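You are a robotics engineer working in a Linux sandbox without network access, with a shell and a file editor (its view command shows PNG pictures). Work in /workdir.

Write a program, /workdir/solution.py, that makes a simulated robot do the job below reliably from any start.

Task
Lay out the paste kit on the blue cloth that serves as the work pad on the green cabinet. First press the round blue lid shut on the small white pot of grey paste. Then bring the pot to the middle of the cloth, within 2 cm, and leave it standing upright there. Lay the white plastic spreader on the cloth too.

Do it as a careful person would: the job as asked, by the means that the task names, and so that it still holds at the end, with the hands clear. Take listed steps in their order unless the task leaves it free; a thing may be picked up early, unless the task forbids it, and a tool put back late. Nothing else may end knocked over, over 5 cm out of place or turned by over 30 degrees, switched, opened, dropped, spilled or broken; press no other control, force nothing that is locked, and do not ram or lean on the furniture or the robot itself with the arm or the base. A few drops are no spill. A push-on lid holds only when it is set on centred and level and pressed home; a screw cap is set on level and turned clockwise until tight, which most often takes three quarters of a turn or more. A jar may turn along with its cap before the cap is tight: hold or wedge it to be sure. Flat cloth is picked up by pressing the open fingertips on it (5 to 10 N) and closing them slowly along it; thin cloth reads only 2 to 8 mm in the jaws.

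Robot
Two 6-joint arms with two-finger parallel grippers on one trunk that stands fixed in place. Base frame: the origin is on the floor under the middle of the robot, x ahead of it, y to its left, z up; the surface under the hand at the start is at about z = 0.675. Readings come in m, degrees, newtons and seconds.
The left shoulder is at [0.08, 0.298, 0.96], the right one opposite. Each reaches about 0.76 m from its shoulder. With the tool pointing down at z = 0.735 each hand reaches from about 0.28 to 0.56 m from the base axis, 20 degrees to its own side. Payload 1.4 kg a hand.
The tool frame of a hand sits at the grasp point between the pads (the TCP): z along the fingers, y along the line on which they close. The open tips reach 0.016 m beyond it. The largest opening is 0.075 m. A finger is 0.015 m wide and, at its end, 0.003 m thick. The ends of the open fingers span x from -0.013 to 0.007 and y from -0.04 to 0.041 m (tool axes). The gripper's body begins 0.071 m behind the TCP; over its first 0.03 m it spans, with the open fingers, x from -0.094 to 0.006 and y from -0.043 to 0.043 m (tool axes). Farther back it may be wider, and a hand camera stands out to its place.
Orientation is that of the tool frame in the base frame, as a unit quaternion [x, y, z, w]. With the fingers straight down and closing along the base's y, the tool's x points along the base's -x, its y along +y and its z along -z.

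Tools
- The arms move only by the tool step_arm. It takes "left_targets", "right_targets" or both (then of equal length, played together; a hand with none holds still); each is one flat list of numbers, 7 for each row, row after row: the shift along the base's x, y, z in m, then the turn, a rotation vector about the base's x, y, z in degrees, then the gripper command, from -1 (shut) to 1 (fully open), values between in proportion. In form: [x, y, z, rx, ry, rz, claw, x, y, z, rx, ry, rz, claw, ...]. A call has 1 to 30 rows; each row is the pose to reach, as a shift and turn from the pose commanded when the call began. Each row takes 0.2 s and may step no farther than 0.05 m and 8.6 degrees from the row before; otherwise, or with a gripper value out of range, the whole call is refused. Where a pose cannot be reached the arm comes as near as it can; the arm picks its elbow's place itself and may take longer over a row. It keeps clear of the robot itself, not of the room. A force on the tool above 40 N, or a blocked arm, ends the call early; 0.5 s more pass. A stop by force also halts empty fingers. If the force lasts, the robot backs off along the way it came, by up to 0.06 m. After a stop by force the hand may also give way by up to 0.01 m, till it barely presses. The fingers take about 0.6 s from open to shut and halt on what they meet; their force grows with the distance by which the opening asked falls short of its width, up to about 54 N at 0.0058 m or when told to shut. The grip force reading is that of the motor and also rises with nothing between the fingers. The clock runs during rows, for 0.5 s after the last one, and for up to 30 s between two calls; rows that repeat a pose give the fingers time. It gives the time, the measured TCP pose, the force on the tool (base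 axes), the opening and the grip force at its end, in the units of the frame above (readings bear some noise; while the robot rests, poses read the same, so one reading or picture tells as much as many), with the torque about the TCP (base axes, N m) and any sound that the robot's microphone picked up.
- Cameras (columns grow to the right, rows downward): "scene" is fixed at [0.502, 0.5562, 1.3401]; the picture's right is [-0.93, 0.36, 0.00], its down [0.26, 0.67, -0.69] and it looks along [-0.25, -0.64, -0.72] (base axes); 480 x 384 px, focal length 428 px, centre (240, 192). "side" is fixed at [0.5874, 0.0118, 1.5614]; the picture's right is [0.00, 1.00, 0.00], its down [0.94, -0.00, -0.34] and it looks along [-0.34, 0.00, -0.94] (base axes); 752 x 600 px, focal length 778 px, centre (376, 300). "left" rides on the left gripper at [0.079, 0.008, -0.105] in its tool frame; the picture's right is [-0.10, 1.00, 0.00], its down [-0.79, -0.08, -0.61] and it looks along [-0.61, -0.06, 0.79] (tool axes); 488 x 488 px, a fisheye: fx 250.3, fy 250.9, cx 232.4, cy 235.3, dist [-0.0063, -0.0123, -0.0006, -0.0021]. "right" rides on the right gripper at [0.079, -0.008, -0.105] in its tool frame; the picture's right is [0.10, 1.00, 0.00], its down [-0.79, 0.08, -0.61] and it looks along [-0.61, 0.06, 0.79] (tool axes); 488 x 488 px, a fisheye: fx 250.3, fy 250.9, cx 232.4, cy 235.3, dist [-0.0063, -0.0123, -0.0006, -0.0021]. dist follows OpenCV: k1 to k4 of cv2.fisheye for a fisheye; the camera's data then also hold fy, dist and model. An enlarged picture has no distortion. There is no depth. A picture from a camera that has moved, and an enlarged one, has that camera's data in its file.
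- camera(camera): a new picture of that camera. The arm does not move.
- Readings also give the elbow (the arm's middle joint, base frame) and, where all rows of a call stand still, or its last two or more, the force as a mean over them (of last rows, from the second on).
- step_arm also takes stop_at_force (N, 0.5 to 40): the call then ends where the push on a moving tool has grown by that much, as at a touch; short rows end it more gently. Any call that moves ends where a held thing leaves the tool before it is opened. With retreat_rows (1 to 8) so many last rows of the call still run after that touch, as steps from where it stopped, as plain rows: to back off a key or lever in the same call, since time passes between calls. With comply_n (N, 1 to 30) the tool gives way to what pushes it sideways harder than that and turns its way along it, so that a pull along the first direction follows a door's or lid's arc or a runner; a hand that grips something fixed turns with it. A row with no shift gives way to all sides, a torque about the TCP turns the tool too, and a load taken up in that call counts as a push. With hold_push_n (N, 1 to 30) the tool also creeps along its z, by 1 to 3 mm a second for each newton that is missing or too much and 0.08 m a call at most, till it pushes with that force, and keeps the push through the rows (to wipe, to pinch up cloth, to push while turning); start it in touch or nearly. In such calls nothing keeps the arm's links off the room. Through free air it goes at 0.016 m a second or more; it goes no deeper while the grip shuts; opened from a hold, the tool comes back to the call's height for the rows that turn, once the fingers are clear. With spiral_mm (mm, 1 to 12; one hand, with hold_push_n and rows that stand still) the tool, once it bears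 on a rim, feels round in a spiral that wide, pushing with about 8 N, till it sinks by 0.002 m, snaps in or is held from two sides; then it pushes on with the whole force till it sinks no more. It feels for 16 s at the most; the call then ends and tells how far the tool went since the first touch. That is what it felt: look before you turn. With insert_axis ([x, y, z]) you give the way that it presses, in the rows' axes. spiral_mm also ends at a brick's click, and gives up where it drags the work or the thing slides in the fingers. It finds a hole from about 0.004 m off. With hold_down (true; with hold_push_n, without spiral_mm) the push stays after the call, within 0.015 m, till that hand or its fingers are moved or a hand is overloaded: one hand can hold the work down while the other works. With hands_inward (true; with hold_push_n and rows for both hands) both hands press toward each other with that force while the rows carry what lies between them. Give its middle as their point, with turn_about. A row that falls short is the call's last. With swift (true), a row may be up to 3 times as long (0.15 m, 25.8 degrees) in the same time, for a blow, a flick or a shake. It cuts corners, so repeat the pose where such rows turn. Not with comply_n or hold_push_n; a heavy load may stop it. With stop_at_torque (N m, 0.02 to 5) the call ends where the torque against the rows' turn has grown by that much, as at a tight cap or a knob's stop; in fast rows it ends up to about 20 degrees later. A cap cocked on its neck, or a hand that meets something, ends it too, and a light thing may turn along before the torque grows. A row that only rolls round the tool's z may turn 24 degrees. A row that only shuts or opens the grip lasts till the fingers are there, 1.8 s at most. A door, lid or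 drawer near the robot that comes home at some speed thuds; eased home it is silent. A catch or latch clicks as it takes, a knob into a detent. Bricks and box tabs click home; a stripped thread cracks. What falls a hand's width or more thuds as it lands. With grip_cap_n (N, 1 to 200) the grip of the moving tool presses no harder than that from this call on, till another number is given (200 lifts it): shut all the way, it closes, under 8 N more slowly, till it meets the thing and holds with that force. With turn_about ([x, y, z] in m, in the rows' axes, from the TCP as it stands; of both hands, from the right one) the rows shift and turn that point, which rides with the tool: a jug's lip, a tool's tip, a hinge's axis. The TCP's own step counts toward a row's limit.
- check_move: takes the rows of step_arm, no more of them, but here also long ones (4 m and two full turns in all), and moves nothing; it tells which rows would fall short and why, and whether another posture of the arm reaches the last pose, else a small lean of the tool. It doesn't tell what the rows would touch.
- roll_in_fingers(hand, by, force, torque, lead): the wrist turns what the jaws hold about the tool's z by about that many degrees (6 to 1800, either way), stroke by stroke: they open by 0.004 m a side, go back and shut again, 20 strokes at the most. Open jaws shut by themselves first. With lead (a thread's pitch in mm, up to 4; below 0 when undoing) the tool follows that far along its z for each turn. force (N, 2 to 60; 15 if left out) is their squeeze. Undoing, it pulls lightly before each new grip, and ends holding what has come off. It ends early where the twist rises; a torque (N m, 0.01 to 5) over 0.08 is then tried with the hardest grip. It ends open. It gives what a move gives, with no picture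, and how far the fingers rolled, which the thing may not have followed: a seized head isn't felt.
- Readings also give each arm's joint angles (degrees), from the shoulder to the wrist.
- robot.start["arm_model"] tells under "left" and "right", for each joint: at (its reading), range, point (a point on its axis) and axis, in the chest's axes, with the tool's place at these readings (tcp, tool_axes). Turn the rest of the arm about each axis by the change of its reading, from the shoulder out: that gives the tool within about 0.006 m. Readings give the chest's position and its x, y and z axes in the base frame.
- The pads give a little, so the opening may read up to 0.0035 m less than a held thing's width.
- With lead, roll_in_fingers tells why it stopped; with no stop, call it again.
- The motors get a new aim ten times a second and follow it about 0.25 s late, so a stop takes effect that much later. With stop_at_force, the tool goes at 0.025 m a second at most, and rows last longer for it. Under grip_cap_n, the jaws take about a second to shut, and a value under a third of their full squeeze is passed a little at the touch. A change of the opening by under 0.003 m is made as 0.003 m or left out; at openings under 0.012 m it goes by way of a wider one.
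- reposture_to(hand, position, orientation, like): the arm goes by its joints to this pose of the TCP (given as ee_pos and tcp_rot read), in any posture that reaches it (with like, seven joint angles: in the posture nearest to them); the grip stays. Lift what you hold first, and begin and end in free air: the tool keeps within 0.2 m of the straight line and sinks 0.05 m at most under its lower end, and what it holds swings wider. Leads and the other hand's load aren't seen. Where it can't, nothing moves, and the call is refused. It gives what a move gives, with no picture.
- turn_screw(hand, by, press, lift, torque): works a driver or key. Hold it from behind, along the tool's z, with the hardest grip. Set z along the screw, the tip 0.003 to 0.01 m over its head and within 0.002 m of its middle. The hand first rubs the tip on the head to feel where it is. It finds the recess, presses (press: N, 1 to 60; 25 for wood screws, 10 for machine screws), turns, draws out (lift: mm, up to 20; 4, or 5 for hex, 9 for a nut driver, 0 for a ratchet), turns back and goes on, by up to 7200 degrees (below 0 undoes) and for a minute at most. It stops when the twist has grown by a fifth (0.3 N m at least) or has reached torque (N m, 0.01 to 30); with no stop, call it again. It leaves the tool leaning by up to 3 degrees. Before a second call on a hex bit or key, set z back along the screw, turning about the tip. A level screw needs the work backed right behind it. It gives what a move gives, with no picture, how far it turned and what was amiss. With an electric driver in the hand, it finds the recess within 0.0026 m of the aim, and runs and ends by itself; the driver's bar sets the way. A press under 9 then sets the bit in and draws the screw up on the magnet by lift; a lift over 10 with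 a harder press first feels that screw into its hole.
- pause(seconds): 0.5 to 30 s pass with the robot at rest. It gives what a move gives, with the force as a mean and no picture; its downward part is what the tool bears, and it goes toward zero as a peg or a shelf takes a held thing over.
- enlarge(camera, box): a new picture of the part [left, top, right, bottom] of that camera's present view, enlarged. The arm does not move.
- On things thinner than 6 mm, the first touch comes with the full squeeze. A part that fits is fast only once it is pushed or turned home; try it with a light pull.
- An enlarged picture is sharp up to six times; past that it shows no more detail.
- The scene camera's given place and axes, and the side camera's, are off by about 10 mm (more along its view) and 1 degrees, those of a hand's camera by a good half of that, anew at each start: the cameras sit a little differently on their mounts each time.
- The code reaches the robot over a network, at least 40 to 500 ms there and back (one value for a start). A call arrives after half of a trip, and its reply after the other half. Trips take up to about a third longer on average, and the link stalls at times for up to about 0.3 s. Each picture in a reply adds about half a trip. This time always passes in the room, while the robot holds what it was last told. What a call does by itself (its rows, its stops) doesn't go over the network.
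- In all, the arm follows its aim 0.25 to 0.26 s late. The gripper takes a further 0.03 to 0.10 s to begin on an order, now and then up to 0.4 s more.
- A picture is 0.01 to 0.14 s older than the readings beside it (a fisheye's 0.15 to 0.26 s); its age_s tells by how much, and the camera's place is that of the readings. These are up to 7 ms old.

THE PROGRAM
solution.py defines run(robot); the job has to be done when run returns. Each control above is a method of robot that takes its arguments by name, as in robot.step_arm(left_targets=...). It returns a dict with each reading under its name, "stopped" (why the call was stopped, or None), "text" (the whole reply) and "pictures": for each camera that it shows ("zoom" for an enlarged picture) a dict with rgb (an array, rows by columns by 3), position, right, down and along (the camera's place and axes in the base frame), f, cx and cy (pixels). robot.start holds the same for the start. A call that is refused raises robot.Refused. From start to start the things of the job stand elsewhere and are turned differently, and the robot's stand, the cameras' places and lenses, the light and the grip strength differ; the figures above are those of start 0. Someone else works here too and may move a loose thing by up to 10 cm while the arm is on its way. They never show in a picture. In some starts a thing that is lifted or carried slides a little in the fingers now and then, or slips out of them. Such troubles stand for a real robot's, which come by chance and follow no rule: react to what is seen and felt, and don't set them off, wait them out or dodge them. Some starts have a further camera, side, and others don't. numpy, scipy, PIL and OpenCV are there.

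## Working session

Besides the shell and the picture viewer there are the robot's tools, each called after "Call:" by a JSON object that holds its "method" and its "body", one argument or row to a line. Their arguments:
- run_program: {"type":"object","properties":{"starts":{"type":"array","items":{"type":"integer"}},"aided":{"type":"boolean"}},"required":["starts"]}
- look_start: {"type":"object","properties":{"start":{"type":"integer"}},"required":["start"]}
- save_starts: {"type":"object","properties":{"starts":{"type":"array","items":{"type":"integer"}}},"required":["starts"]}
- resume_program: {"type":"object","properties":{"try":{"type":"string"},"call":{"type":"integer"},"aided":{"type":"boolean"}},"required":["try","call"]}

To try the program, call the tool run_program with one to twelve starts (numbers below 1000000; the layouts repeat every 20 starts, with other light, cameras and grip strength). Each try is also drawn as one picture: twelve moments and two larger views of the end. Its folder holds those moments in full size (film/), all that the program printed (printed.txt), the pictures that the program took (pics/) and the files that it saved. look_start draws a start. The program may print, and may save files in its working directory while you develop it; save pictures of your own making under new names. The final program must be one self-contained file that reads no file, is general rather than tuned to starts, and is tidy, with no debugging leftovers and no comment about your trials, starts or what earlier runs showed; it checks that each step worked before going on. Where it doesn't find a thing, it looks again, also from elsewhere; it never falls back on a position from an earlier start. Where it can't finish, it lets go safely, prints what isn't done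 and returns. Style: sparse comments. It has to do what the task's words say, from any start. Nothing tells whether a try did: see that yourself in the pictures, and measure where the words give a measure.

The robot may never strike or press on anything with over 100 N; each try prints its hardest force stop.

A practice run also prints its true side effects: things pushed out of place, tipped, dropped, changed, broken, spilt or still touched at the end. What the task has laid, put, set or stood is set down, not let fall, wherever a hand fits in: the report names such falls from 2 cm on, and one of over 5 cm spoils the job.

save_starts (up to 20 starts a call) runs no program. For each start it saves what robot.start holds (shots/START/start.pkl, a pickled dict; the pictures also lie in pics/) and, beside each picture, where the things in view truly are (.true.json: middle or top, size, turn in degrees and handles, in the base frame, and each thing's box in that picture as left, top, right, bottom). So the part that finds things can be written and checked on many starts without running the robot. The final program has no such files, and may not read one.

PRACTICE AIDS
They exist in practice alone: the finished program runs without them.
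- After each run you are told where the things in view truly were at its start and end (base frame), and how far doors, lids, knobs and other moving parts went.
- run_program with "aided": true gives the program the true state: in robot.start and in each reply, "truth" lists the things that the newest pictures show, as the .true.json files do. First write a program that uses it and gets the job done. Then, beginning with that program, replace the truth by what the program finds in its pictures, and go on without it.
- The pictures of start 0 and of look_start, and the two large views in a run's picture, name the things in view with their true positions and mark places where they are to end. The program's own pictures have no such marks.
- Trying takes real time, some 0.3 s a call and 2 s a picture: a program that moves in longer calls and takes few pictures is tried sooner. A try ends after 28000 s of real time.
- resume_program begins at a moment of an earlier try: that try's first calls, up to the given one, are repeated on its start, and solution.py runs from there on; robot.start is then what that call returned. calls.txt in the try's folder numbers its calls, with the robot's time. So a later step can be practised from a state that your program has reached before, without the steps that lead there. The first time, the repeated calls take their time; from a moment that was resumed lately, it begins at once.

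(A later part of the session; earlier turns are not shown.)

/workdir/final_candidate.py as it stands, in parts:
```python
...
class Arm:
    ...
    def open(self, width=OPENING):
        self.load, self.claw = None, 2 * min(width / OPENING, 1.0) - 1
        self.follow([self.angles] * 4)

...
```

Call:
{"method": "run_program", "body": {
  "starts": [912420,923541,934662,945783,956804,967925,978046,989167,990288,991309]
}}

```text
start 912420: the program ran to its end; ended at 115 s after 70 calls; force stops 0; side effects: none; picture: runs/032_start912420/film.png
truly, at the start (base frame, m): thermal paste pot middle [0.523, 0.227, 0.685], turned 37.0 degrees; microfibre cloth middle [0.451, -0.061, 0.678], its own corners [[0.286, 0.108, 0.678], [0.283, -0.215, 0.679], [0.606, -0.223, 0.678], [0.608, 0.1, 0.68]], 100% lying open; plastic paste spreader middle [0.35, 0.161, 0.678], turned 68.0 degrees; paste pot lid middle [0.44, 0.17, 0.68], turned -90.0 degrees; laptop processor middle [0.676, -0.092, 0.761], turned -90.0 degrees; wireless card middle [0.681, 0.005, 0.761], turned -90.0 degrees; second second small parts cabinet drawer middle [0.715, -0.092, 0.85], slid to 0.0 (shut 0.0, open 0.125); second left small parts cabinet drawer middle [0.715, 0.005, 0.85], slid to 0.0 (shut 0.0, open 0.125); top second small parts cabinet drawer middle [0.715, -0.092, 0.923], slid to 0.0 (shut 0.0, open 0.125); top left small parts cabinet drawer middle [0.715, 0.005, 0.923], slid to 0.0 (shut 0.0, open 0.125); third second small parts cabinet drawer middle [0.715, -0.092, 0.777], slid to 0.0 (shut 0.0, open 0.125); third left small parts cabinet drawer middle [0.715, 0.005, 0.777], slid to 0.0 (shut 0.0, open 0.125); copper heat sink middle [0.635, 0.241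, 0.68], turned -90.0 degrees; wireless card middle [0.717, 0.005, 0.761], turned -90.0 degrees; second third small parts cabinet drawer middle [0.715, -0.189, 0.85], slid to 0.0 (shut 0.0, open 0.125); top third small parts cabinet drawer middle [0.715, -0.189, 0.923], slid to 0.0 (shut 0.0, open 0.125)
truly, at the end (base frame, m): thermal paste pot middle [0.456, -0.063, 0.69], turned 6.0 degrees; microfibre cloth middle [0.451, -0.061, 0.678], its own corners [[0.286, 0.108, 0.678], [0.283, -0.215, 0.679], [0.606, -0.223, 0.678], [0.608, 0.1, 0.68]], 100% lying open; plastic paste spreader middle [0.496, 0.009, 0.683], turned 145.0 degrees; paste pot lid middle [0.456, -0.063, 0.698], turned -113.0 degrees; top right small parts cabinet drawer middle [0.715, -0.286, 0.923], slid to 0.0 (shut 0.0, open 0.125); second right small parts cabinet drawer middle [0.715, -0.286, 0.85], slid to 0.0 (shut 0.0, open 0.125); copper heat sink middle [0.635, 0.241, 0.68], turned -90.0 degrees; top third small parts cabinet drawer middle [0.715, -0.189, 0.923], slid to 0.0 (shut 0.0, open 0.125); second third small parts cabinet drawer middle [0.715, -0.189, 0.85], slid to 0.0 (shut 0.0, open 0.125); third right small parts cabinet drawer middle [0.715, -0.286, 0.777], slid to 0.0 (shut 0.0, open 0.125); third third small parts cabinet drawer middle [0.715, -0.189, 0.777], slid to 0.0 (shut 0.0, open 0.125)
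truly, parts that move: second second small parts cabinet drawer slides from 0 (shut) to 125 (open) mm: 0 at the start, 0 to 0 on the way, 0 at the end; second left small parts cabinet drawer slides from 0 (shut) to 125 (open) mm: 0 at the start, 0 to 0 on the way, 0 at the end; top second small parts cabinet drawer slides from 0 (shut) to 125 (open) mm: 0 at the start, 0 to 0 on the way, 0 at the end; top left small parts cabinet drawer slides from 0 (shut) to 125 (open) mm: 0 at the start, 0 to 0 on the way, 0 at the end; third second small parts cabinet drawer slides from 0 (shut) to 125 (open) mm: 0 at the start, 0 to 0 on the way, 0 at the end; third left small parts cabinet drawer slides from 0 (shut) to 125 (open) mm: 0 at the start, 0 to 0 on the way, 0 at the end; second third small parts cabinet drawer slides from 0 (shut) to 125 (open) mm: 0 at the start, 0 to 0 on the way, 0 at the end; top third small parts cabinet drawer slides from 0 (shut) to 125 (open) mm: 0 at the start, 0 to 0 on the way, 0 at the end
Done.

start 923541: the program ran to its end; ended at 108 s after 74 calls; force stops 0; side effects: none; picture: runs/032_start923541/film.png
truly, at the start (base frame, m): thermal paste pot middle [0.553, 0.172, 0.685], turned 99.0 degrees; microfibre cloth middle [0.501, -0.111, 0.678], its own corners [[0.336, 0.058, 0.678], [0.333, -0.265, 0.679], [0.656, -0.273, 0.678], [0.658, 0.05, 0.68]], 100% lying open; plastic paste spreader middle [0.362, 0.146, 0.678], turned -38.0 degrees; paste pot lid middle [0.49, 0.12, 0.68], turned -90.0 degrees; copper heat sink middle [0.685, 0.191, 0.68], turned -90.0 degrees; top left small parts cabinet drawer middle [0.765, -0.045, 0.923], slid to 0.0 (shut 0.0, open 0.125); laptop processor middle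 [0.726, -0.142, 0.761], turned -90.0 degrees; charge button middle [0.765, 0.145, 0.707], slid to -0.0 (shut 0.0, open 0.002); wireless card middle [0.73, -0.045, 0.761], turned -90.0 degrees; top second small parts cabinet drawer middle [0.765, -0.142, 0.923], slid to 0.0 (shut 0.0, open 0.125); second left small parts cabinet drawer middle [0.765, -0.045, 0.85], slid to 0.0 (shut 0.0, open 0.125); second second small parts cabinet drawer middle [0.765, -0.142, 0.85], slid to 0.0 (shut 0.0, open 0.125)
truly, at the end (base frame, m): thermal paste pot middle [0.505, -0.104, 0.69], turned 70.0 degrees; microfibre cloth middle [0.5, -0.111, 0.678], its own corners [[0.336, 0.058, 0.678], [0.333, -0.264, 0.679], [0.656, -0.273, 0.678], [0.658, 0.05, 0.68]], 100% lying open; plastic paste spreader middle [0.416, -0.124, 0.683], turned -52.0 degrees; paste pot lid middle [0.505, -0.104, 0.698], turned -110.0 degrees; top right small parts cabinet drawer middle [0.765, -0.336, 0.923], slid to 0.0 (shut 0.0, open 0.125); top third small parts cabinet drawer middle [0.765, -0.239, 0.923], slid to 0.0 (shut 0.0, open 0.125)
truly, parts that move: top left small parts cabinet drawer slides from 0 (shut) to 125 (open) mm: 0 at the start, 0 to 0 on the way, 0 at the end; charge button slides from 0 (shut) to 2 (open) mm: -0 at the start, -0 to -0 on the way, -0 at the end; top second small parts cabinet drawer slides from 0 (shut) to 125 (open) mm: 0 at the start, 0 to 0 on the way, 0 at the end; second left small parts cabinet drawer slides from 0 (shut) to 125 (open) mm: 0 at the start, 0 to 0 on the way, 0 at the end; second second small parts cabinet drawer slides from 0 (shut) to 125 (open) mm: 0 at the start, 0 to 0 on the way, 0 at the end; top right small parts cabinet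 drawer slides from 0 (shut) to 125 (open) mm: 0 at the start, 0 to 0 on the way, 0 at the end; bottom left small parts cabinet drawer slides from 0 (shut) to 125 (open) mm: 0 at the start, 0 to 0 on the way, 0 at the end; third left small parts cabinet drawer slides from 0 (shut) to 125 (open) mm: 0 at the start, 0 to 0 on the way, 0 at the end
Done.

start 934662: the program ran to its end; ended at 112 s after 72 calls; force stops 0; side effects: none; picture: runs/032_start934662/film.png
truly, at the start (base frame, m): thermal paste pot middle [0.478, 0.239, 0.685], turned -167.0 degrees; microfibre cloth middle [0.451, -0.061, 0.678], its own corners [[0.286, 0.108, 0.678], [0.283, -0.215, 0.679], [0.606, -0.223, 0.678], [0.608, 0.1, 0.68]], 100% lying open; plastic paste spreader middle [0.311, 0.257, 0.678], turned -127.0 degrees; paste pot lid middle [0.44, 0.17, 0.68], turned -90.0 degrees; copper heat sink middle [0.635, 0.241, 0.68], turned -90.0 degrees; top left small parts cabinet drawer middle [0.715, 0.006, 0.923], slid to 0.0 (shut 0.0, open 0.125); battery charger middle [0.747, 0.275, 0.69], turned -90.0 degrees; second left small parts cabinet drawer middle [0.715, 0.006, 0.85], slid to 0.0 (shut 0.0, open 0.125); wireless card middle [0.681, 0.006, 0.761], turned -90.0 degrees; third left small parts cabinet drawer middle [0.715, 0.006, 0.777], slid to 0.0 (shut 0.0, open 0.125); wireless card middle [0.716, 0.006, 0.761], turned -90.0 degrees
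truly, at the end (base frame, m): thermal paste pot middle [0.454, -0.063, 0.69], turned 156.0 degrees; microfibre cloth middle [0.451, -0.061, 0.678], its own corners [[0.286, 0.108, 0.678], [0.283, -0.215, 0.679], [0.606, -0.223, 0.678], [0.608, 0.1, 0.68]], 100% lying open; plastic paste spreader middle [0.497, 0.01, 0.683], turned 148.0 degrees; paste pot lid middle [0.454, -0.063, 0.698], turned -114.0 degrees; top right small parts cabinet drawer middle [0.715, -0.285, 0.923], slid to 0.0 (shut 0.0, open 0.125); second right small parts cabinet drawer middle [0.715, -0.285, 0.85], slid to 0.0 (shut 0.0, open 0.125); copper heat sink middle [0.635, 0.241, 0.68], turned -90.0 degrees; top third small parts cabinet drawer middle [0.715, -0.188, 0.923], slid to 0.0 (shut 0.0, open 0.125); second third small parts cabinet drawer middle [0.715, -0.188, 0.85], slid to 0.0 (shut 0.0, open 0.125); third right small parts cabinet drawer middle [0.715, -0.285, 0.777], slid to 0.0 (shut 0.0, open 0.125); third third small parts cabinet drawer middle [0.715, -0.188, 0.777], slid to 0.0 (shut 0.0, open 0.125)
truly, parts that move: top left small parts cabinet drawer slides from 0 (shut) to 125 (open) mm: 0 at the start, 0 to 0 on the way, 0 at the end; second left small parts cabinet drawer slides from 0 (shut) to 125 (open) mm: 0 at the start, 0 to 0 on the way, 0 at the end; third left small parts cabinet drawer slides from 0 (shut) to 125 (open) mm: 0 at the start, 0 to 0 on the way, 0 at the end; top right small parts cabinet drawer slides from 0 (shut) to 125 (open) mm: 0 at the start, 0 to 0 on the way, 0 at the end; second right small parts cabinet drawer slides from 0 (shut) to 125 (open) mm: 0 at the start, 0 to 0 on the way, 0 at the end; top third small parts cabinet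 drawer slides from 0 (shut) to 125 (open) mm: 0 at the start, 0 to 0 on the way, 0 at the end; second third small parts cabinet drawer slides from 0 (shut) to 125 (open) mm: 0 at the start, 0 to 0 on the way, 0 at the end; third right small parts cabinet drawer slides from 0 (shut) to 125 (open) mm: 0 at the start, 0 to 0 on the way, 0 at the end
Done.

start 945783: the program ran to its end; ended at 113 s after 68 calls; force stops 0; side effects: none; picture: runs/032_start945783/film.png
truly, at the start (base frame, m): thermal paste pot middle [0.534, 0.258, 0.685], turned -52.0 degrees; microfibre cloth middle [0.451, -0.061, 0.678], its own corners [[0.286, 0.108, 0.678], [0.283, -0.215, 0.679], [0.606, -0.223, 0.678], [0.608, 0.1, 0.68]], 100% lying open; plastic paste spreader middle [0.353, 0.166, 0.678], turned 101.0 degrees; paste pot lid middle [0.44, 0.17, 0.68], turned -90.0 degrees; laptop processor middle [0.676, -0.092, 0.761], turned -90.0 degrees; top second small parts cabinet drawer middle [0.715, -0.092, 0.923], slid to 0.0 (shut 0.0, open 0.125); wireless card middle [0.681, 0.005, 0.761], turned -90.0 degrees; top left small parts cabinet drawer middle [0.715, 0.005, 0.923], slid to 0.0 (shut 0.0, open 0.125); second second small parts cabinet drawer middle [0.715, -0.092, 0.85], slid to 0.0 (shut 0.0, open 0.125); second left small parts cabinet drawer middle [0.715, 0.005, 0.85], slid to 0.0 (shut 0.0, open 0.125); top third small parts cabinet drawer middle [0.715, -0.189, 0.923], slid to 0.0 (shut 0.0, open 0.125); third second small parts cabinet drawer middle [0.715, -0.092, 0.777], slid to 0.0 (shut 0.0, open 0.125); third left small parts cabinet drawer middle [0.715, 0.005, 0.777], slid to 0.0 (shut 0.0, open 0.125); second third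 small parts cabinet drawer middle [0.715, -0.189, 0.85], slid to 0.0 (shut 0.0, open 0.125); laptop processor middle [0.716, -0.092, 0.761], turned -90.0 degrees; wireless card middle [0.717, 0.005, 0.761], turned -90.0 degrees
truly, at the end (base frame, m): thermal paste pot middle [0.454, -0.067, 0.69], turned -87.0 degrees; microfibre cloth middle [0.45, -0.061, 0.678], its own corners [[0.287, 0.109, 0.678], [0.283, -0.215, 0.679], [0.606, -0.223, 0.678], [0.607, 0.1, 0.68]], 100% lying open; plastic paste spreader middle [0.485, 0.01, 0.683], turned 149.0 degrees; paste pot lid middle [0.454, -0.067, 0.698], turned -114.0 degrees; top right small parts cabinet drawer middle [0.715, -0.286, 0.923], slid to 0.0 (shut 0.0, open 0.125); second right small parts cabinet drawer middle [0.715, -0.286, 0.85], slid to 0.0 (shut 0.0, open 0.125); copper heat sink middle [0.635, 0.241, 0.68], turned -90.0 degrees; top third small parts cabinet drawer middle [0.715, -0.189, 0.923], slid to 0.0 (shut 0.0, open 0.125); second third small parts cabinet drawer middle [0.715, -0.189, 0.85], slid to 0.0 (shut 0.0, open 0.125); third right small parts cabinet drawer middle [0.715, -0.286, 0.777], slid to 0.0 (shut 0.0, open 0.125); third third small parts cabinet drawer middle [0.715, -0.189, 0.777], slid to 0.0 (shut 0.0, open 0.125)
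truly, parts that move: top second small parts cabinet drawer slides from 0 (shut) to 125 (open) mm: 0 at the start, 0 to 0 on the way, 0 at the end; top left small parts cabinet drawer slides from 0 (shut) to 125 (open) mm: 0 at the start, 0 to 0 on the way, 0 at the end; second second small parts cabinet drawer slides from 0 (shut) to 125 (open) mm: 0 at the start, 0 to 0 on the way, 0 at the end; second left small parts cabinet drawer slides from 0 (shut) to 125 (open) mm: 0 at the start, 0 to 0 on the way, 0 at the end; top third small parts cabinet drawer slides from 0 (shut) to 125 (open) mm: 0 at the start, 0 to 0 on the way, 0 at the end; third second small parts cabinet drawer slides from 0 (shut) to 125 (open) mm: 0 at the start, 0 to 0 on the way, 0 at the end; third left small parts cabinet drawer slides from 0 (shut) to 125 (open) mm: 0 at the start, 0 to 0 on the way, 0 at the end; second third small parts cabinet drawer slides from 0 (shut) to 125 (open) mm: 0 at the start, 0 to 0 on the way, 0 at the end
Done.

start 956804: the program ran to its end; ended at 159 s after 105 calls; force stops 0; side effects: none; picture: runs/032_start956804/film.png
truly, at the start (base frame, m): thermal paste pot middle [0.611, 0.115, 0.685], turned 58.0 degrees; microfibre cloth middle [0.551, -0.161, 0.678], its own corners [[0.386, 0.008, 0.678], [0.383, -0.315, 0.679], [0.706, -0.323, 0.678], [0.708, 0.0, 0.68]], 100% lying open; plastic paste spreader middle [0.402, 0.116, 0.678], turned -101.0 degrees; paste pot lid middle [0.54, 0.07, 0.68], turned -90.0 degrees; top second small parts cabinet drawer middle [0.815, -0.191, 0.923], slid to 0.0 (shut 0.0, open 0.125); laptop processor middle [0.777, -0.191, 0.761], turned -90.0 degrees; top third small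 parts cabinet drawer middle [0.815, -0.288, 0.923], slid to 0.0 (shut 0.0, open 0.125); second second small parts cabinet drawer middle [0.815, -0.191, 0.85], slid to 0.0 (shut 0.0, open 0.125)
truly, at the end (base frame, m): thermal paste pot middle [0.548, -0.156, 0.69], turned 31.0 degrees; microfibre cloth middle [0.55, -0.161, 0.678], its own corners [[0.386, 0.009, 0.678], [0.383, -0.315, 0.679], [0.706, -0.323, 0.678], [0.708, 0.0, 0.68]], 100% lying open; plastic paste spreader middle [0.462, -0.041, 0.683], turned -40.0 degrees; paste pot lid middle [0.548, -0.156, 0.698], turned -112.0 degrees
truly, parts that move: top second small parts cabinet drawer slides from 0 (shut) to 125 (open) mm: 0 at the start, 0 to 0 on the way, 0 at the end; top third small parts cabinet drawer slides from 0 (shut) to 125 (open) mm: 0 at the start, 0 to 0 on the way, 0 at the end; second second small parts cabinet drawer slides from 0 (shut) to 125 (open) mm: 0 at the start, 0 to 0 on the way, 0 at the end; charge button slides from 0 (shut) to 2 (open) mm: -0 at the start, -0 to -0 on the way, -0 at the end; third left small parts cabinet drawer slides from 0 (shut) to 125 (open) mm: 0 at the start, 0 to 0 on the way, 0 at the end; bottom left small parts cabinet drawer slides from 0 (shut) to 125 (open) mm: 0 at the start, 0 to 0 on the way, 0 at the end; second left small parts cabinet drawer slides from 0 (shut) to 125 (open) mm: 0 at the start, 0 to 0 on the way, 0 at the end; top left small parts cabinet drawer slides from 0 (shut) to 125 (open) mm: 0 at the start, 0 to 0 on the way, 0 at the end
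Done.

start 967925: the program ran to its end; ended at 122 s after 70 calls; force stops 0; side effects: none; picture: runs/032_start967925/film.png
truly, at the start (base frame, m): thermal paste pot middle [0.521, 0.257, 0.685], turned -67.0 degrees; microfibre cloth middle [0.451, -0.061, 0.678], its own corners [[0.286, 0.108, 0.678], [0.283, -0.215, 0.679], [0.606, -0.223, 0.678], [0.608, 0.1, 0.68]], 100% lying open; plastic paste spreader middle [0.352, 0.262, 0.678], turned -123.0 degrees; paste pot lid middle [0.44, 0.17, 0.68], turned -90.0 degrees; copper heat sink middle [0.635, 0.241, 0.68], turned -90.0 degrees; top second small parts cabinet drawer middle [0.715, -0.092, 0.923], slid to 0.0 (shut 0.0, open 0.125); top left small parts cabinet drawer middle [0.715, 0.005, 0.923], slid to 0.0 (shut 0.0, open 0.125); laptop processor middle [0.676, -0.092, 0.761], turned -90.0 degrees
truly, at the end (base frame, m): thermal paste pot middle [0.453, -0.057, 0.69], turned -105.0 degrees; microfibre cloth middle [0.45, -0.061, 0.678], its own corners [[0.286, 0.108, 0.678], [0.283, -0.215, 0.679], [0.606, -0.223, 0.678], [0.608, 0.099, 0.68]], 100% lying open; plastic paste spreader middle [0.506, 0.006, 0.683], turned 146.0 degrees; paste pot lid middle [0.453, -0.057, 0.698], turned -114.0 degrees; top right small parts cabinet drawer middle [0.715, -0.286, 0.923], slid to 0.0 (shut 0.0, open 0.125); second right small parts cabinet drawer middle [0.715, -0.286, 0.85], slid to 0.0 (shut 0.0, open 0.125); top third small parts cabinet drawer middle [0.715, -0.189, 0.923], slid to 0.0 (shut 0.0, open 0.125); copper heat sink middle [0.635, 0.241, 0.68], turned -90.0 degrees; second third small parts cabinet drawer middle [0.715, -0.189, 0.85], slid to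 0.0 (shut 0.0, open 0.125); third right small parts cabinet drawer middle [0.715, -0.286, 0.777], slid to 0.0 (shut 0.0, open 0.125); third third small parts cabinet drawer middle [0.715, -0.189, 0.777], slid to 0.0 (shut 0.0, open 0.125)
truly, parts that move: top second small parts cabinet drawer slides from 0 (shut) to 125 (open) mm: 0 at the start, 0 to 0 on the way, 0 at the end; top left small parts cabinet drawer slides from 0 (shut) to 125 (open) mm: 0 at the start, 0 to 0 on the way, 0 at the end; top right small parts cabinet drawer slides from 0 (shut) to 125 (open) mm: 0 at the start, 0 to 0 on the way, 0 at the end; second right small parts cabinet drawer slides from 0 (shut) to 125 (open) mm: 0 at the start, 0 to 0 on the way, 0 at the end; top third small parts cabinet drawer slides from 0 (shut) to 125 (open) mm: 0 at the start, 0 to 0 on the way, 0 at the end; second third small parts cabinet drawer slides from 0 (shut) to 125 (open) mm: 0 at the start, 0 to 0 on the way, 0 at the end; third right small parts cabinet drawer slides from 0 (shut) to 125 (open) mm: 0 at the start, 0 to 0 on the way, 0 at the end; third third small parts cabinet drawer slides from 0 (shut) to 125 (open) mm: 0 at the start, 0 to 0 on the way, 0 at the end
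Done.

start 978046: the program ran to its end; ended at 167 s after 106 calls; force stops 0; side effects: none; picture: runs/032_start978046/film.png
truly, at the start (base frame, m): thermal paste pot middle [0.62, 0.179, 0.685], turned -65.0 degrees; microfibre cloth middle [0.551, -0.111, 0.678], its own corners [[0.386, 0.058, 0.678], [0.383, -0.265, 0.679], [0.706, -0.273, 0.678], [0.708, 0.05, 0.68]], 100% lying open; plastic paste spreader middle [0.418, 0.17, 0.678], turned -101.0 degrees; paste pot lid middle [0.54, 0.12, 0.68], turned -90.0 degrees; copper heat sink middle [0.735, 0.191, 0.68], turned -90.0 degrees
truly, at the end (base frame, m): thermal paste pot middle [0.552, -0.109, 0.69], turned -91.0 degrees; microfibre cloth middle [0.55, -0.111, 0.678], its own corners [[0.386, 0.058, 0.678], [0.383, -0.265, 0.679], [0.706, -0.273, 0.678], [0.708, 0.05, 0.68]], 100% lying open; plastic paste spreader middle [0.531, 0.002, 0.683], turned -29.0 degrees; paste pot lid middle [0.552, -0.109, 0.698], turned -110.0 degrees
truly, parts that move: charge button slides from 0 (shut) to 2 (open) mm: -0 at the start, -0 to -0 on the way, -0 at the end; bottom left small parts cabinet drawer slides from 0 (shut) to 125 (open) mm: 0 at the start, 0 to 0 on the way, 0 at the end; third left small parts cabinet drawer slides from 0 (shut) to 125 (open) mm: 0 at the start, 0 to 0 on the way, 0 at the end; second left small parts cabinet drawer slides from 0 (shut) to 125 (open) mm: 0 at the start, 0 to 0 on the way, 0 at the end; top left small parts cabinet drawer slides from 0 (shut) to 125 (open) mm: 0 at the start, 0 to 0 on the way, 0 at the end; bottom second small parts cabinet drawer slides from 0 (shut) to 125 (open) mm: 0 at the start, 0 to 0 on the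 way, 0 at the end; third second small parts cabinet drawer slides from 0 (shut) to 125 (open) mm: 0 at the start, 0 to 0 on the way, 0 at the end; second second small parts cabinet drawer slides from 0 (shut) to 125 (open) mm: 0 at the start, 0 to 0 on the way, 0 at the end
Done.

start 989167: the program ran to its end; ended at 122 s after 77 calls; force stops 0; side effects: none; picture: runs/032_start989167/film.png
truly, at the start (base frame, m): thermal paste pot middle [0.519, 0.174, 0.685], turned -110.0 degrees; microfibre cloth middle [0.451, -0.111, 0.678], its own corners [[0.286, 0.058, 0.678], [0.283, -0.265, 0.679], [0.606, -0.273, 0.678], [0.608, 0.05, 0.68]], 100% lying open; plastic paste spreader middle [0.314, 0.151, 0.678], turned -152.0 degrees; paste pot lid middle [0.44, 0.12, 0.68], turned -90.0 degrees; laptop processor middle [0.676, -0.142, 0.761], turned -90.0 degrees; top second small parts cabinet drawer middle [0.715, -0.142, 0.923], slid to 0.0 (shut 0.0, open 0.125); second second small parts cabinet drawer middle [0.715, -0.142, 0.85], slid to 0.0 (shut 0.0, open 0.125); wireless card middle [0.68, -0.045, 0.761], turned -90.0 degrees; top left small parts cabinet drawer middle [0.715, -0.045, 0.923], slid to 0.0 (shut 0.0, open 0.125); top third small parts cabinet drawer middle [0.715, -0.239, 0.923], slid to 0.0 (shut 0.0, open 0.125); second left small parts cabinet drawer middle [0.715, -0.045, 0.85], slid to 0.0 (shut 0.0, open 0.125); second third small parts cabinet drawer middle [0.715, -0.239, 0.85], slid to 0.0 (shut 0.0, open 0.125); third second small parts cabinet drawer middle [0.715, -0.142, 0.777], slid to 0.0 (shut 0.0, open 0.125); copper heat sink middle [0.635, 0.191, 0.68], turned -90.0 degrees; laptop processor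 middle [0.716, -0.142, 0.761], turned -90.0 degrees; third left small parts cabinet drawer middle [0.715, -0.045, 0.777], slid to 0.0 (shut 0.0, open 0.125)
truly, at the end (base frame, m): thermal paste pot middle [0.454, -0.11, 0.69], turned -140.0 degrees; microfibre cloth middle [0.451, -0.111, 0.678], its own corners [[0.286, 0.059, 0.678], [0.283, -0.265, 0.679], [0.606, -0.273, 0.678], [0.608, 0.05, 0.68]], 100% lying open; plastic paste spreader middle [0.503, -0.043, 0.683], turned 140.0 degrees; paste pot lid middle [0.454, -0.11, 0.698], turned -110.0 degrees; top right small parts cabinet drawer middle [0.715, -0.336, 0.923], slid to 0.0 (shut 0.0, open 0.125); second right small parts cabinet drawer middle [0.715, -0.336, 0.85], slid to 0.0 (shut 0.0, open 0.125); top third small parts cabinet drawer middle [0.715, -0.239, 0.923], slid to 0.0 (shut 0.0, open 0.125); second third small parts cabinet drawer middle [0.715, -0.239, 0.85], slid to 0.0 (shut 0.0, open 0.125); third right small parts cabinet drawer middle [0.715, -0.336, 0.777], slid to 0.0 (shut 0.0, open 0.125); copper heat sink middle [0.635, 0.191, 0.68], turned -90.0 degrees; third third small parts cabinet drawer middle [0.715, -0.239, 0.777], slid to 0.0 (shut 0.0, open 0.125); top second small parts cabinet drawer middle [0.715, -0.142, 0.923], slid to 0.0 (shut 0.0, open 0.125); laptop processor middle [0.676, -0.142, 0.761], turned -90.0 degrees; second second small parts cabinet drawer middle [0.715, -0.142, 0.85], slid to 0.0 (shut 0.0, open 0.125)
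truly, parts that move: top second small parts cabinet drawer slides from 0 (shut) to 125 (open) mm: 0 at the start, 0 to 0 on the way, 0 at the end; second second small parts cabinet drawer slides from 0 (shut) to 125 (open) mm: 0 at the start, 0 to 0 on the way, 0 at the end; top left small parts cabinet drawer slides from 0 (shut) to 125 (open) mm: 0 at the start, 0 to 0 on the way, 0 at the end; top third small parts cabinet drawer slides from 0 (shut) to 125 (open) mm: 0 at the start, 0 to 0 on the way, 0 at the end; second left small parts cabinet drawer slides from 0 (shut) to 125 (open) mm: 0 at the start, 0 to 0 on the way, 0 at the end; second third small parts cabinet drawer slides from 0 (shut) to 125 (open) mm: 0 at the start, 0 to 0 on the way, 0 at the end; third second small parts cabinet drawer slides from 0 (shut) to 125 (open) mm: 0 at the start, 0 to 0 on the way, 0 at the end; third left small parts cabinet drawer slides from 0 (shut) to 125 (open) mm: 0 at the start, 0 to 0 on the way, 0 at the end
Done.

start 990288: the program ran to its end; ended at 112 s after 69 calls; force stops 0; side effects: none; picture: runs/032_start990288/film.png
truly, at the start (base frame, m): thermal paste pot middle [0.479, 0.209, 0.685], turned 46.0 degrees; microfibre cloth middle [0.451, -0.111, 0.678], its own corners [[0.286, 0.058, 0.678], [0.283, -0.265, 0.679], [0.606, -0.273, 0.678], [0.608, 0.05, 0.68]], 100% lying open; plastic paste spreader middle [0.348, 0.164, 0.678], turned 78.0 degrees; paste pot lid middle [0.44, 0.12, 0.68], turned -90.0 degrees; wireless card middle [0.681, -0.044, 0.761], turned -90.0 degrees; laptop processor middle [0.677, -0.141, 0.761], turned -90.0 degrees; top left small parts cabinet drawer middle [0.715, -0.044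, 0.923], slid to 0.0 (shut 0.0, open 0.125); second left small parts cabinet drawer middle [0.715, -0.044, 0.85], slid to 0.0 (shut 0.0, open 0.125); top second small parts cabinet drawer middle [0.715, -0.141, 0.923], slid to 0.0 (shut 0.0, open 0.125); second second small parts cabinet drawer middle [0.715, -0.141, 0.85], slid to 0.0 (shut 0.0, open 0.125); third left small parts cabinet drawer middle [0.715, -0.044, 0.777], slid to 0.0 (shut 0.0, open 0.125); wireless card middle [0.716, -0.044, 0.761], turned -90.0 degrees; third second small parts cabinet drawer middle [0.715, -0.141, 0.777], slid to 0.0 (shut 0.0, open 0.125); laptop processor middle [0.716, -0.141, 0.761], turned -90.0 degrees; top third small parts cabinet drawer middle [0.715, -0.238, 0.923], slid to 0.0 (shut 0.0, open 0.125); second third small parts cabinet drawer middle [0.715, -0.238, 0.85], slid to 0.0 (shut 0.0, open 0.125)
truly, at the end (base frame, m): thermal paste pot middle [0.455, -0.107, 0.69], turned 10.0 degrees; microfibre cloth middle [0.45, -0.111, 0.678], its own corners [[0.286, 0.059, 0.678], [0.283, -0.265, 0.679], [0.607, -0.273, 0.678], [0.606, 0.049, 0.68]], 100% lying open; plastic paste spreader middle [0.503, -0.047, 0.683], turned 142.0 degrees; paste pot lid middle [0.455, -0.107, 0.698], turned -111.0 degrees; top right small parts cabinet drawer middle [0.715, -0.335, 0.923], slid to 0.0 (shut 0.0, open 0.125); second right small parts cabinet drawer middle [0.715, -0.335, 0.85], slid to 0.0 (shut 0.0, open 0.125); top third small parts cabinet drawer middle [0.715, -0.238, 0.923], slid to 0.0 (shut 0.0, open 0.125); second third small parts cabinet drawer middle [0.715, -0.238, 0.85], slid to 0.0 (shut 0.0, open 0.125); third right small parts cabinet drawer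 middle [0.715, -0.335, 0.777], slid to 0.0 (shut 0.0, open 0.125); copper heat sink middle [0.635, 0.191, 0.68], turned -90.0 degrees; third third small parts cabinet drawer middle [0.715, -0.238, 0.777], slid to 0.0 (shut 0.0, open 0.125); top second small parts cabinet drawer middle [0.715, -0.141, 0.923], slid to 0.0 (shut 0.0, open 0.125); second second small parts cabinet drawer middle [0.715, -0.141, 0.85], slid to 0.0 (shut 0.0, open 0.125)
truly, parts that move: top left small parts cabinet drawer slides from 0 (shut) to 125 (open) mm: 0 at the start, 0 to 0 on the way, 0 at the end; second left small parts cabinet drawer slides from 0 (shut) to 125 (open) mm: 0 at the start, 0 to 0 on the way, 0 at the end; top second small parts cabinet drawer slides from 0 (shut) to 125 (open) mm: 0 at the start, 0 to 0 on the way, 0 at the end; second second small parts cabinet drawer slides from 0 (shut) to 125 (open) mm: 0 at the start, 0 to 0 on the way, 0 at the end; third left small parts cabinet drawer slides from 0 (shut) to 125 (open) mm: 0 at the start, 0 to 0 on the way, 0 at the end; third second small parts cabinet drawer slides from 0 (shut) to 125 (open) mm: 0 at the start, 0 to 0 on the way, 0 at the end; top third small parts cabinet drawer slides from 0 (shut) to 125 (open) mm: 0 at the start, 0 to 0 on the way, 0 at the end; second third small parts cabinet drawer slides from 0 (shut) to 125 (open) mm: 0 at the start, 0 to 0 on the way, 0 at the end
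Done.

start 991309: the program ran to its end; ended at 109 s after 67 calls; force stops 0; side effects: none; picture: runs/032_start991309/film.png
truly, at the start (base frame, m): thermal paste pot middle [0.528, 0.214, 0.685], turned -169.0 degrees; microfibre cloth middle [0.451, -0.061, 0.678], its own corners [[0.286, 0.108, 0.678], [0.283, -0.215, 0.679], [0.606, -0.223, 0.678], [0.608, 0.1, 0.68]], 100% lying open; plastic paste spreader middle [0.411, 0.263, 0.678], turned 62.0 degrees; paste pot lid middle [0.44, 0.17, 0.68], turned -90.0 degrees; copper heat sink middle [0.635, 0.241, 0.68], turned -90.0 degrees
truly, at the end (base frame, m): thermal paste pot middle [0.455, -0.059, 0.69], turned 156.0 degrees; microfibre cloth middle [0.451, -0.061, 0.678], its own corners [[0.286, 0.108, 0.678], [0.283, -0.215, 0.679], [0.606, -0.223, 0.678], [0.607, 0.1, 0.68]], 100% lying open; plastic paste spreader middle [0.484, 0.023, 0.683], turned -37.0 degrees; paste pot lid middle [0.455, -0.059, 0.698], turned -114.0 degrees; top right small parts cabinet drawer middle [0.715, -0.285, 0.923], slid to 0.0 (shut 0.0, open 0.125); second right small parts cabinet drawer middle [0.715, -0.285, 0.85], slid to 0.0 (shut 0.0, open 0.125); copper heat sink middle [0.635, 0.241, 0.68], turned -90.0 degrees; top third small parts cabinet drawer middle [0.715, -0.188, 0.923], slid to 0.0 (shut 0.0, open 0.125); third right small parts cabinet drawer middle [0.715, -0.285, 0.777], slid to 0.0 (shut 0.0, open 0.125); second third small parts cabinet drawer middle [0.715, -0.188, 0.85], slid to 0.0 (shut 0.0, open 0.125); third third small parts cabinet drawer middle [0.715, -0.188, 0.777], slid to 0.0 (shut 0.0, open 0.125)
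truly, parts that move: top right small parts cabinet drawer slides from 0 (shut) to 125 (open) mm: 0 at the start, 0 to 0 on the way, 0 at the end; second right small parts cabinet drawer slides from 0 (shut) to 125 (open) mm: 0 at the start, 0 to 0 on the way, 0 at the end; top third small parts cabinet drawer slides from 0 (shut) to 125 (open) mm: 0 at the start, 0 to 0 on the way, 0 at the end; second third small parts cabinet drawer slides from 0 (shut) to 125 (open) mm: 0 at the start, 0 to 0 on the way, 0 at the end; third right small parts cabinet drawer slides from 0 (shut) to 125 (open) mm: 0 at the start, 0 to 0 on the way, 0 at the end; third third small parts cabinet drawer slides from 0 (shut) to 125 (open) mm: 0 at the start, 0 to 0 on the way, 0 at the end; charge button slides from 0 (shut) to 2 (open) mm: -0 at the start, -0 to -0 on the way, -0 at the end; third left small parts cabinet drawer slides from 0 (shut) to 125 (open) mm: 0 at the start, 0 to 0 on the way, 0 at the end
Done.
```

View /workdir/runs/031_start901299/film.png

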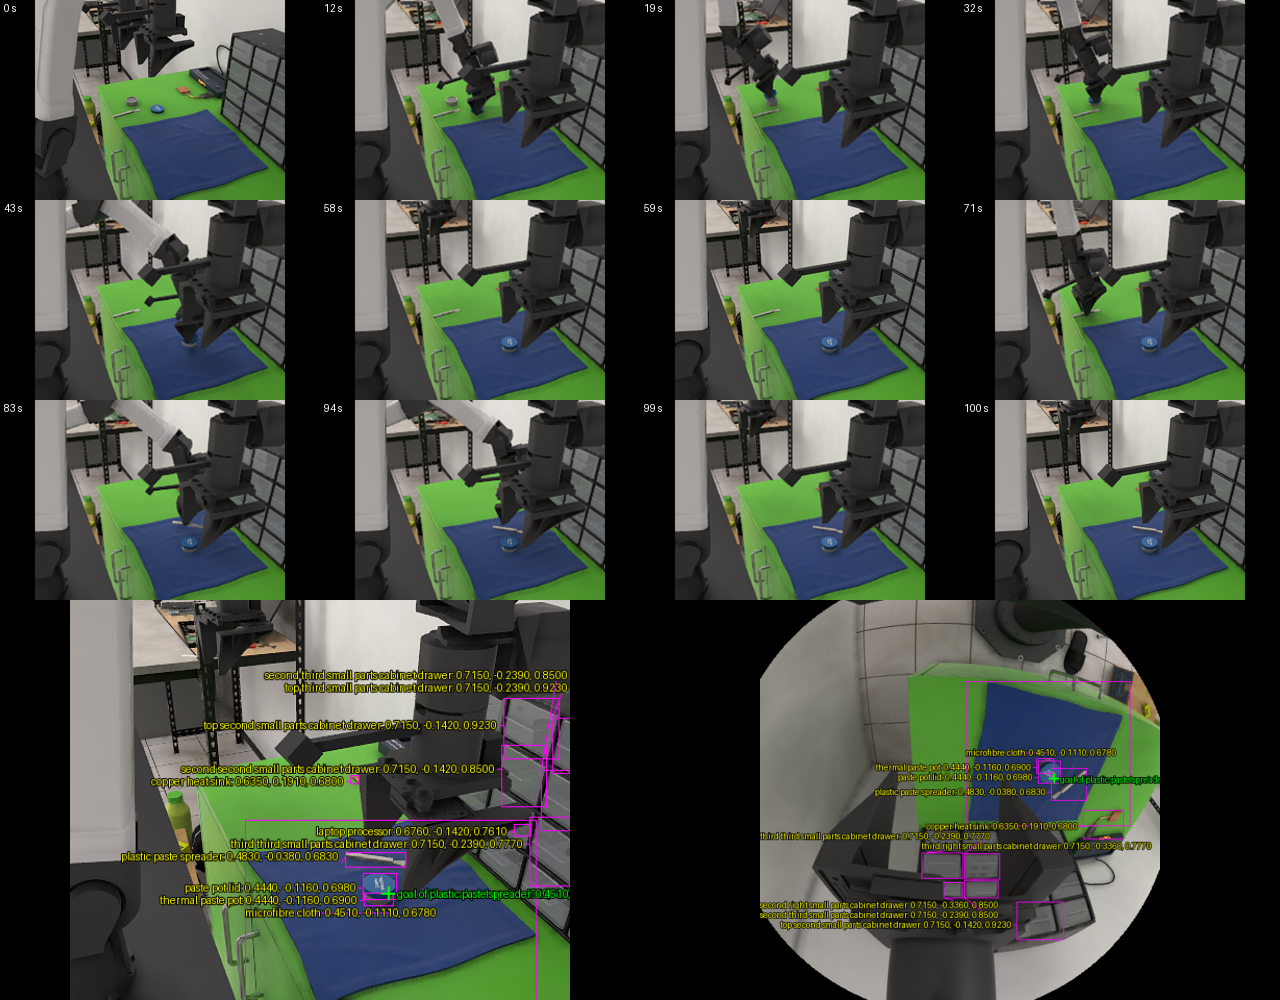

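```bash
cd /workdir && md5sum solution.py final_candidate.py && wc -l solution.py && python3 -c "import ast;ast.parse(open('solution.py').read());print('parses')" && grep -nE "open\(|pickle|imread|imwrite|truth|\.save\(" solution.py; echo "grep rc: $?"
```

```text
c682f6992cc053ee8c22f6c33f587544  solution.py
c682f6992cc053ee8c22f6c33f587544  final_candidate.py
1115 solution.py
parses
593:    def open(self, width=OPENING):
874:        arm.open(opening)
900:                arm.open(max(arm.width + 0.02, HANDLE_OPENING))
902:                arm.open()
1057:        arm.open()
1097:                arm.open(HANDLE_OPENING)
grep rc: 0
```

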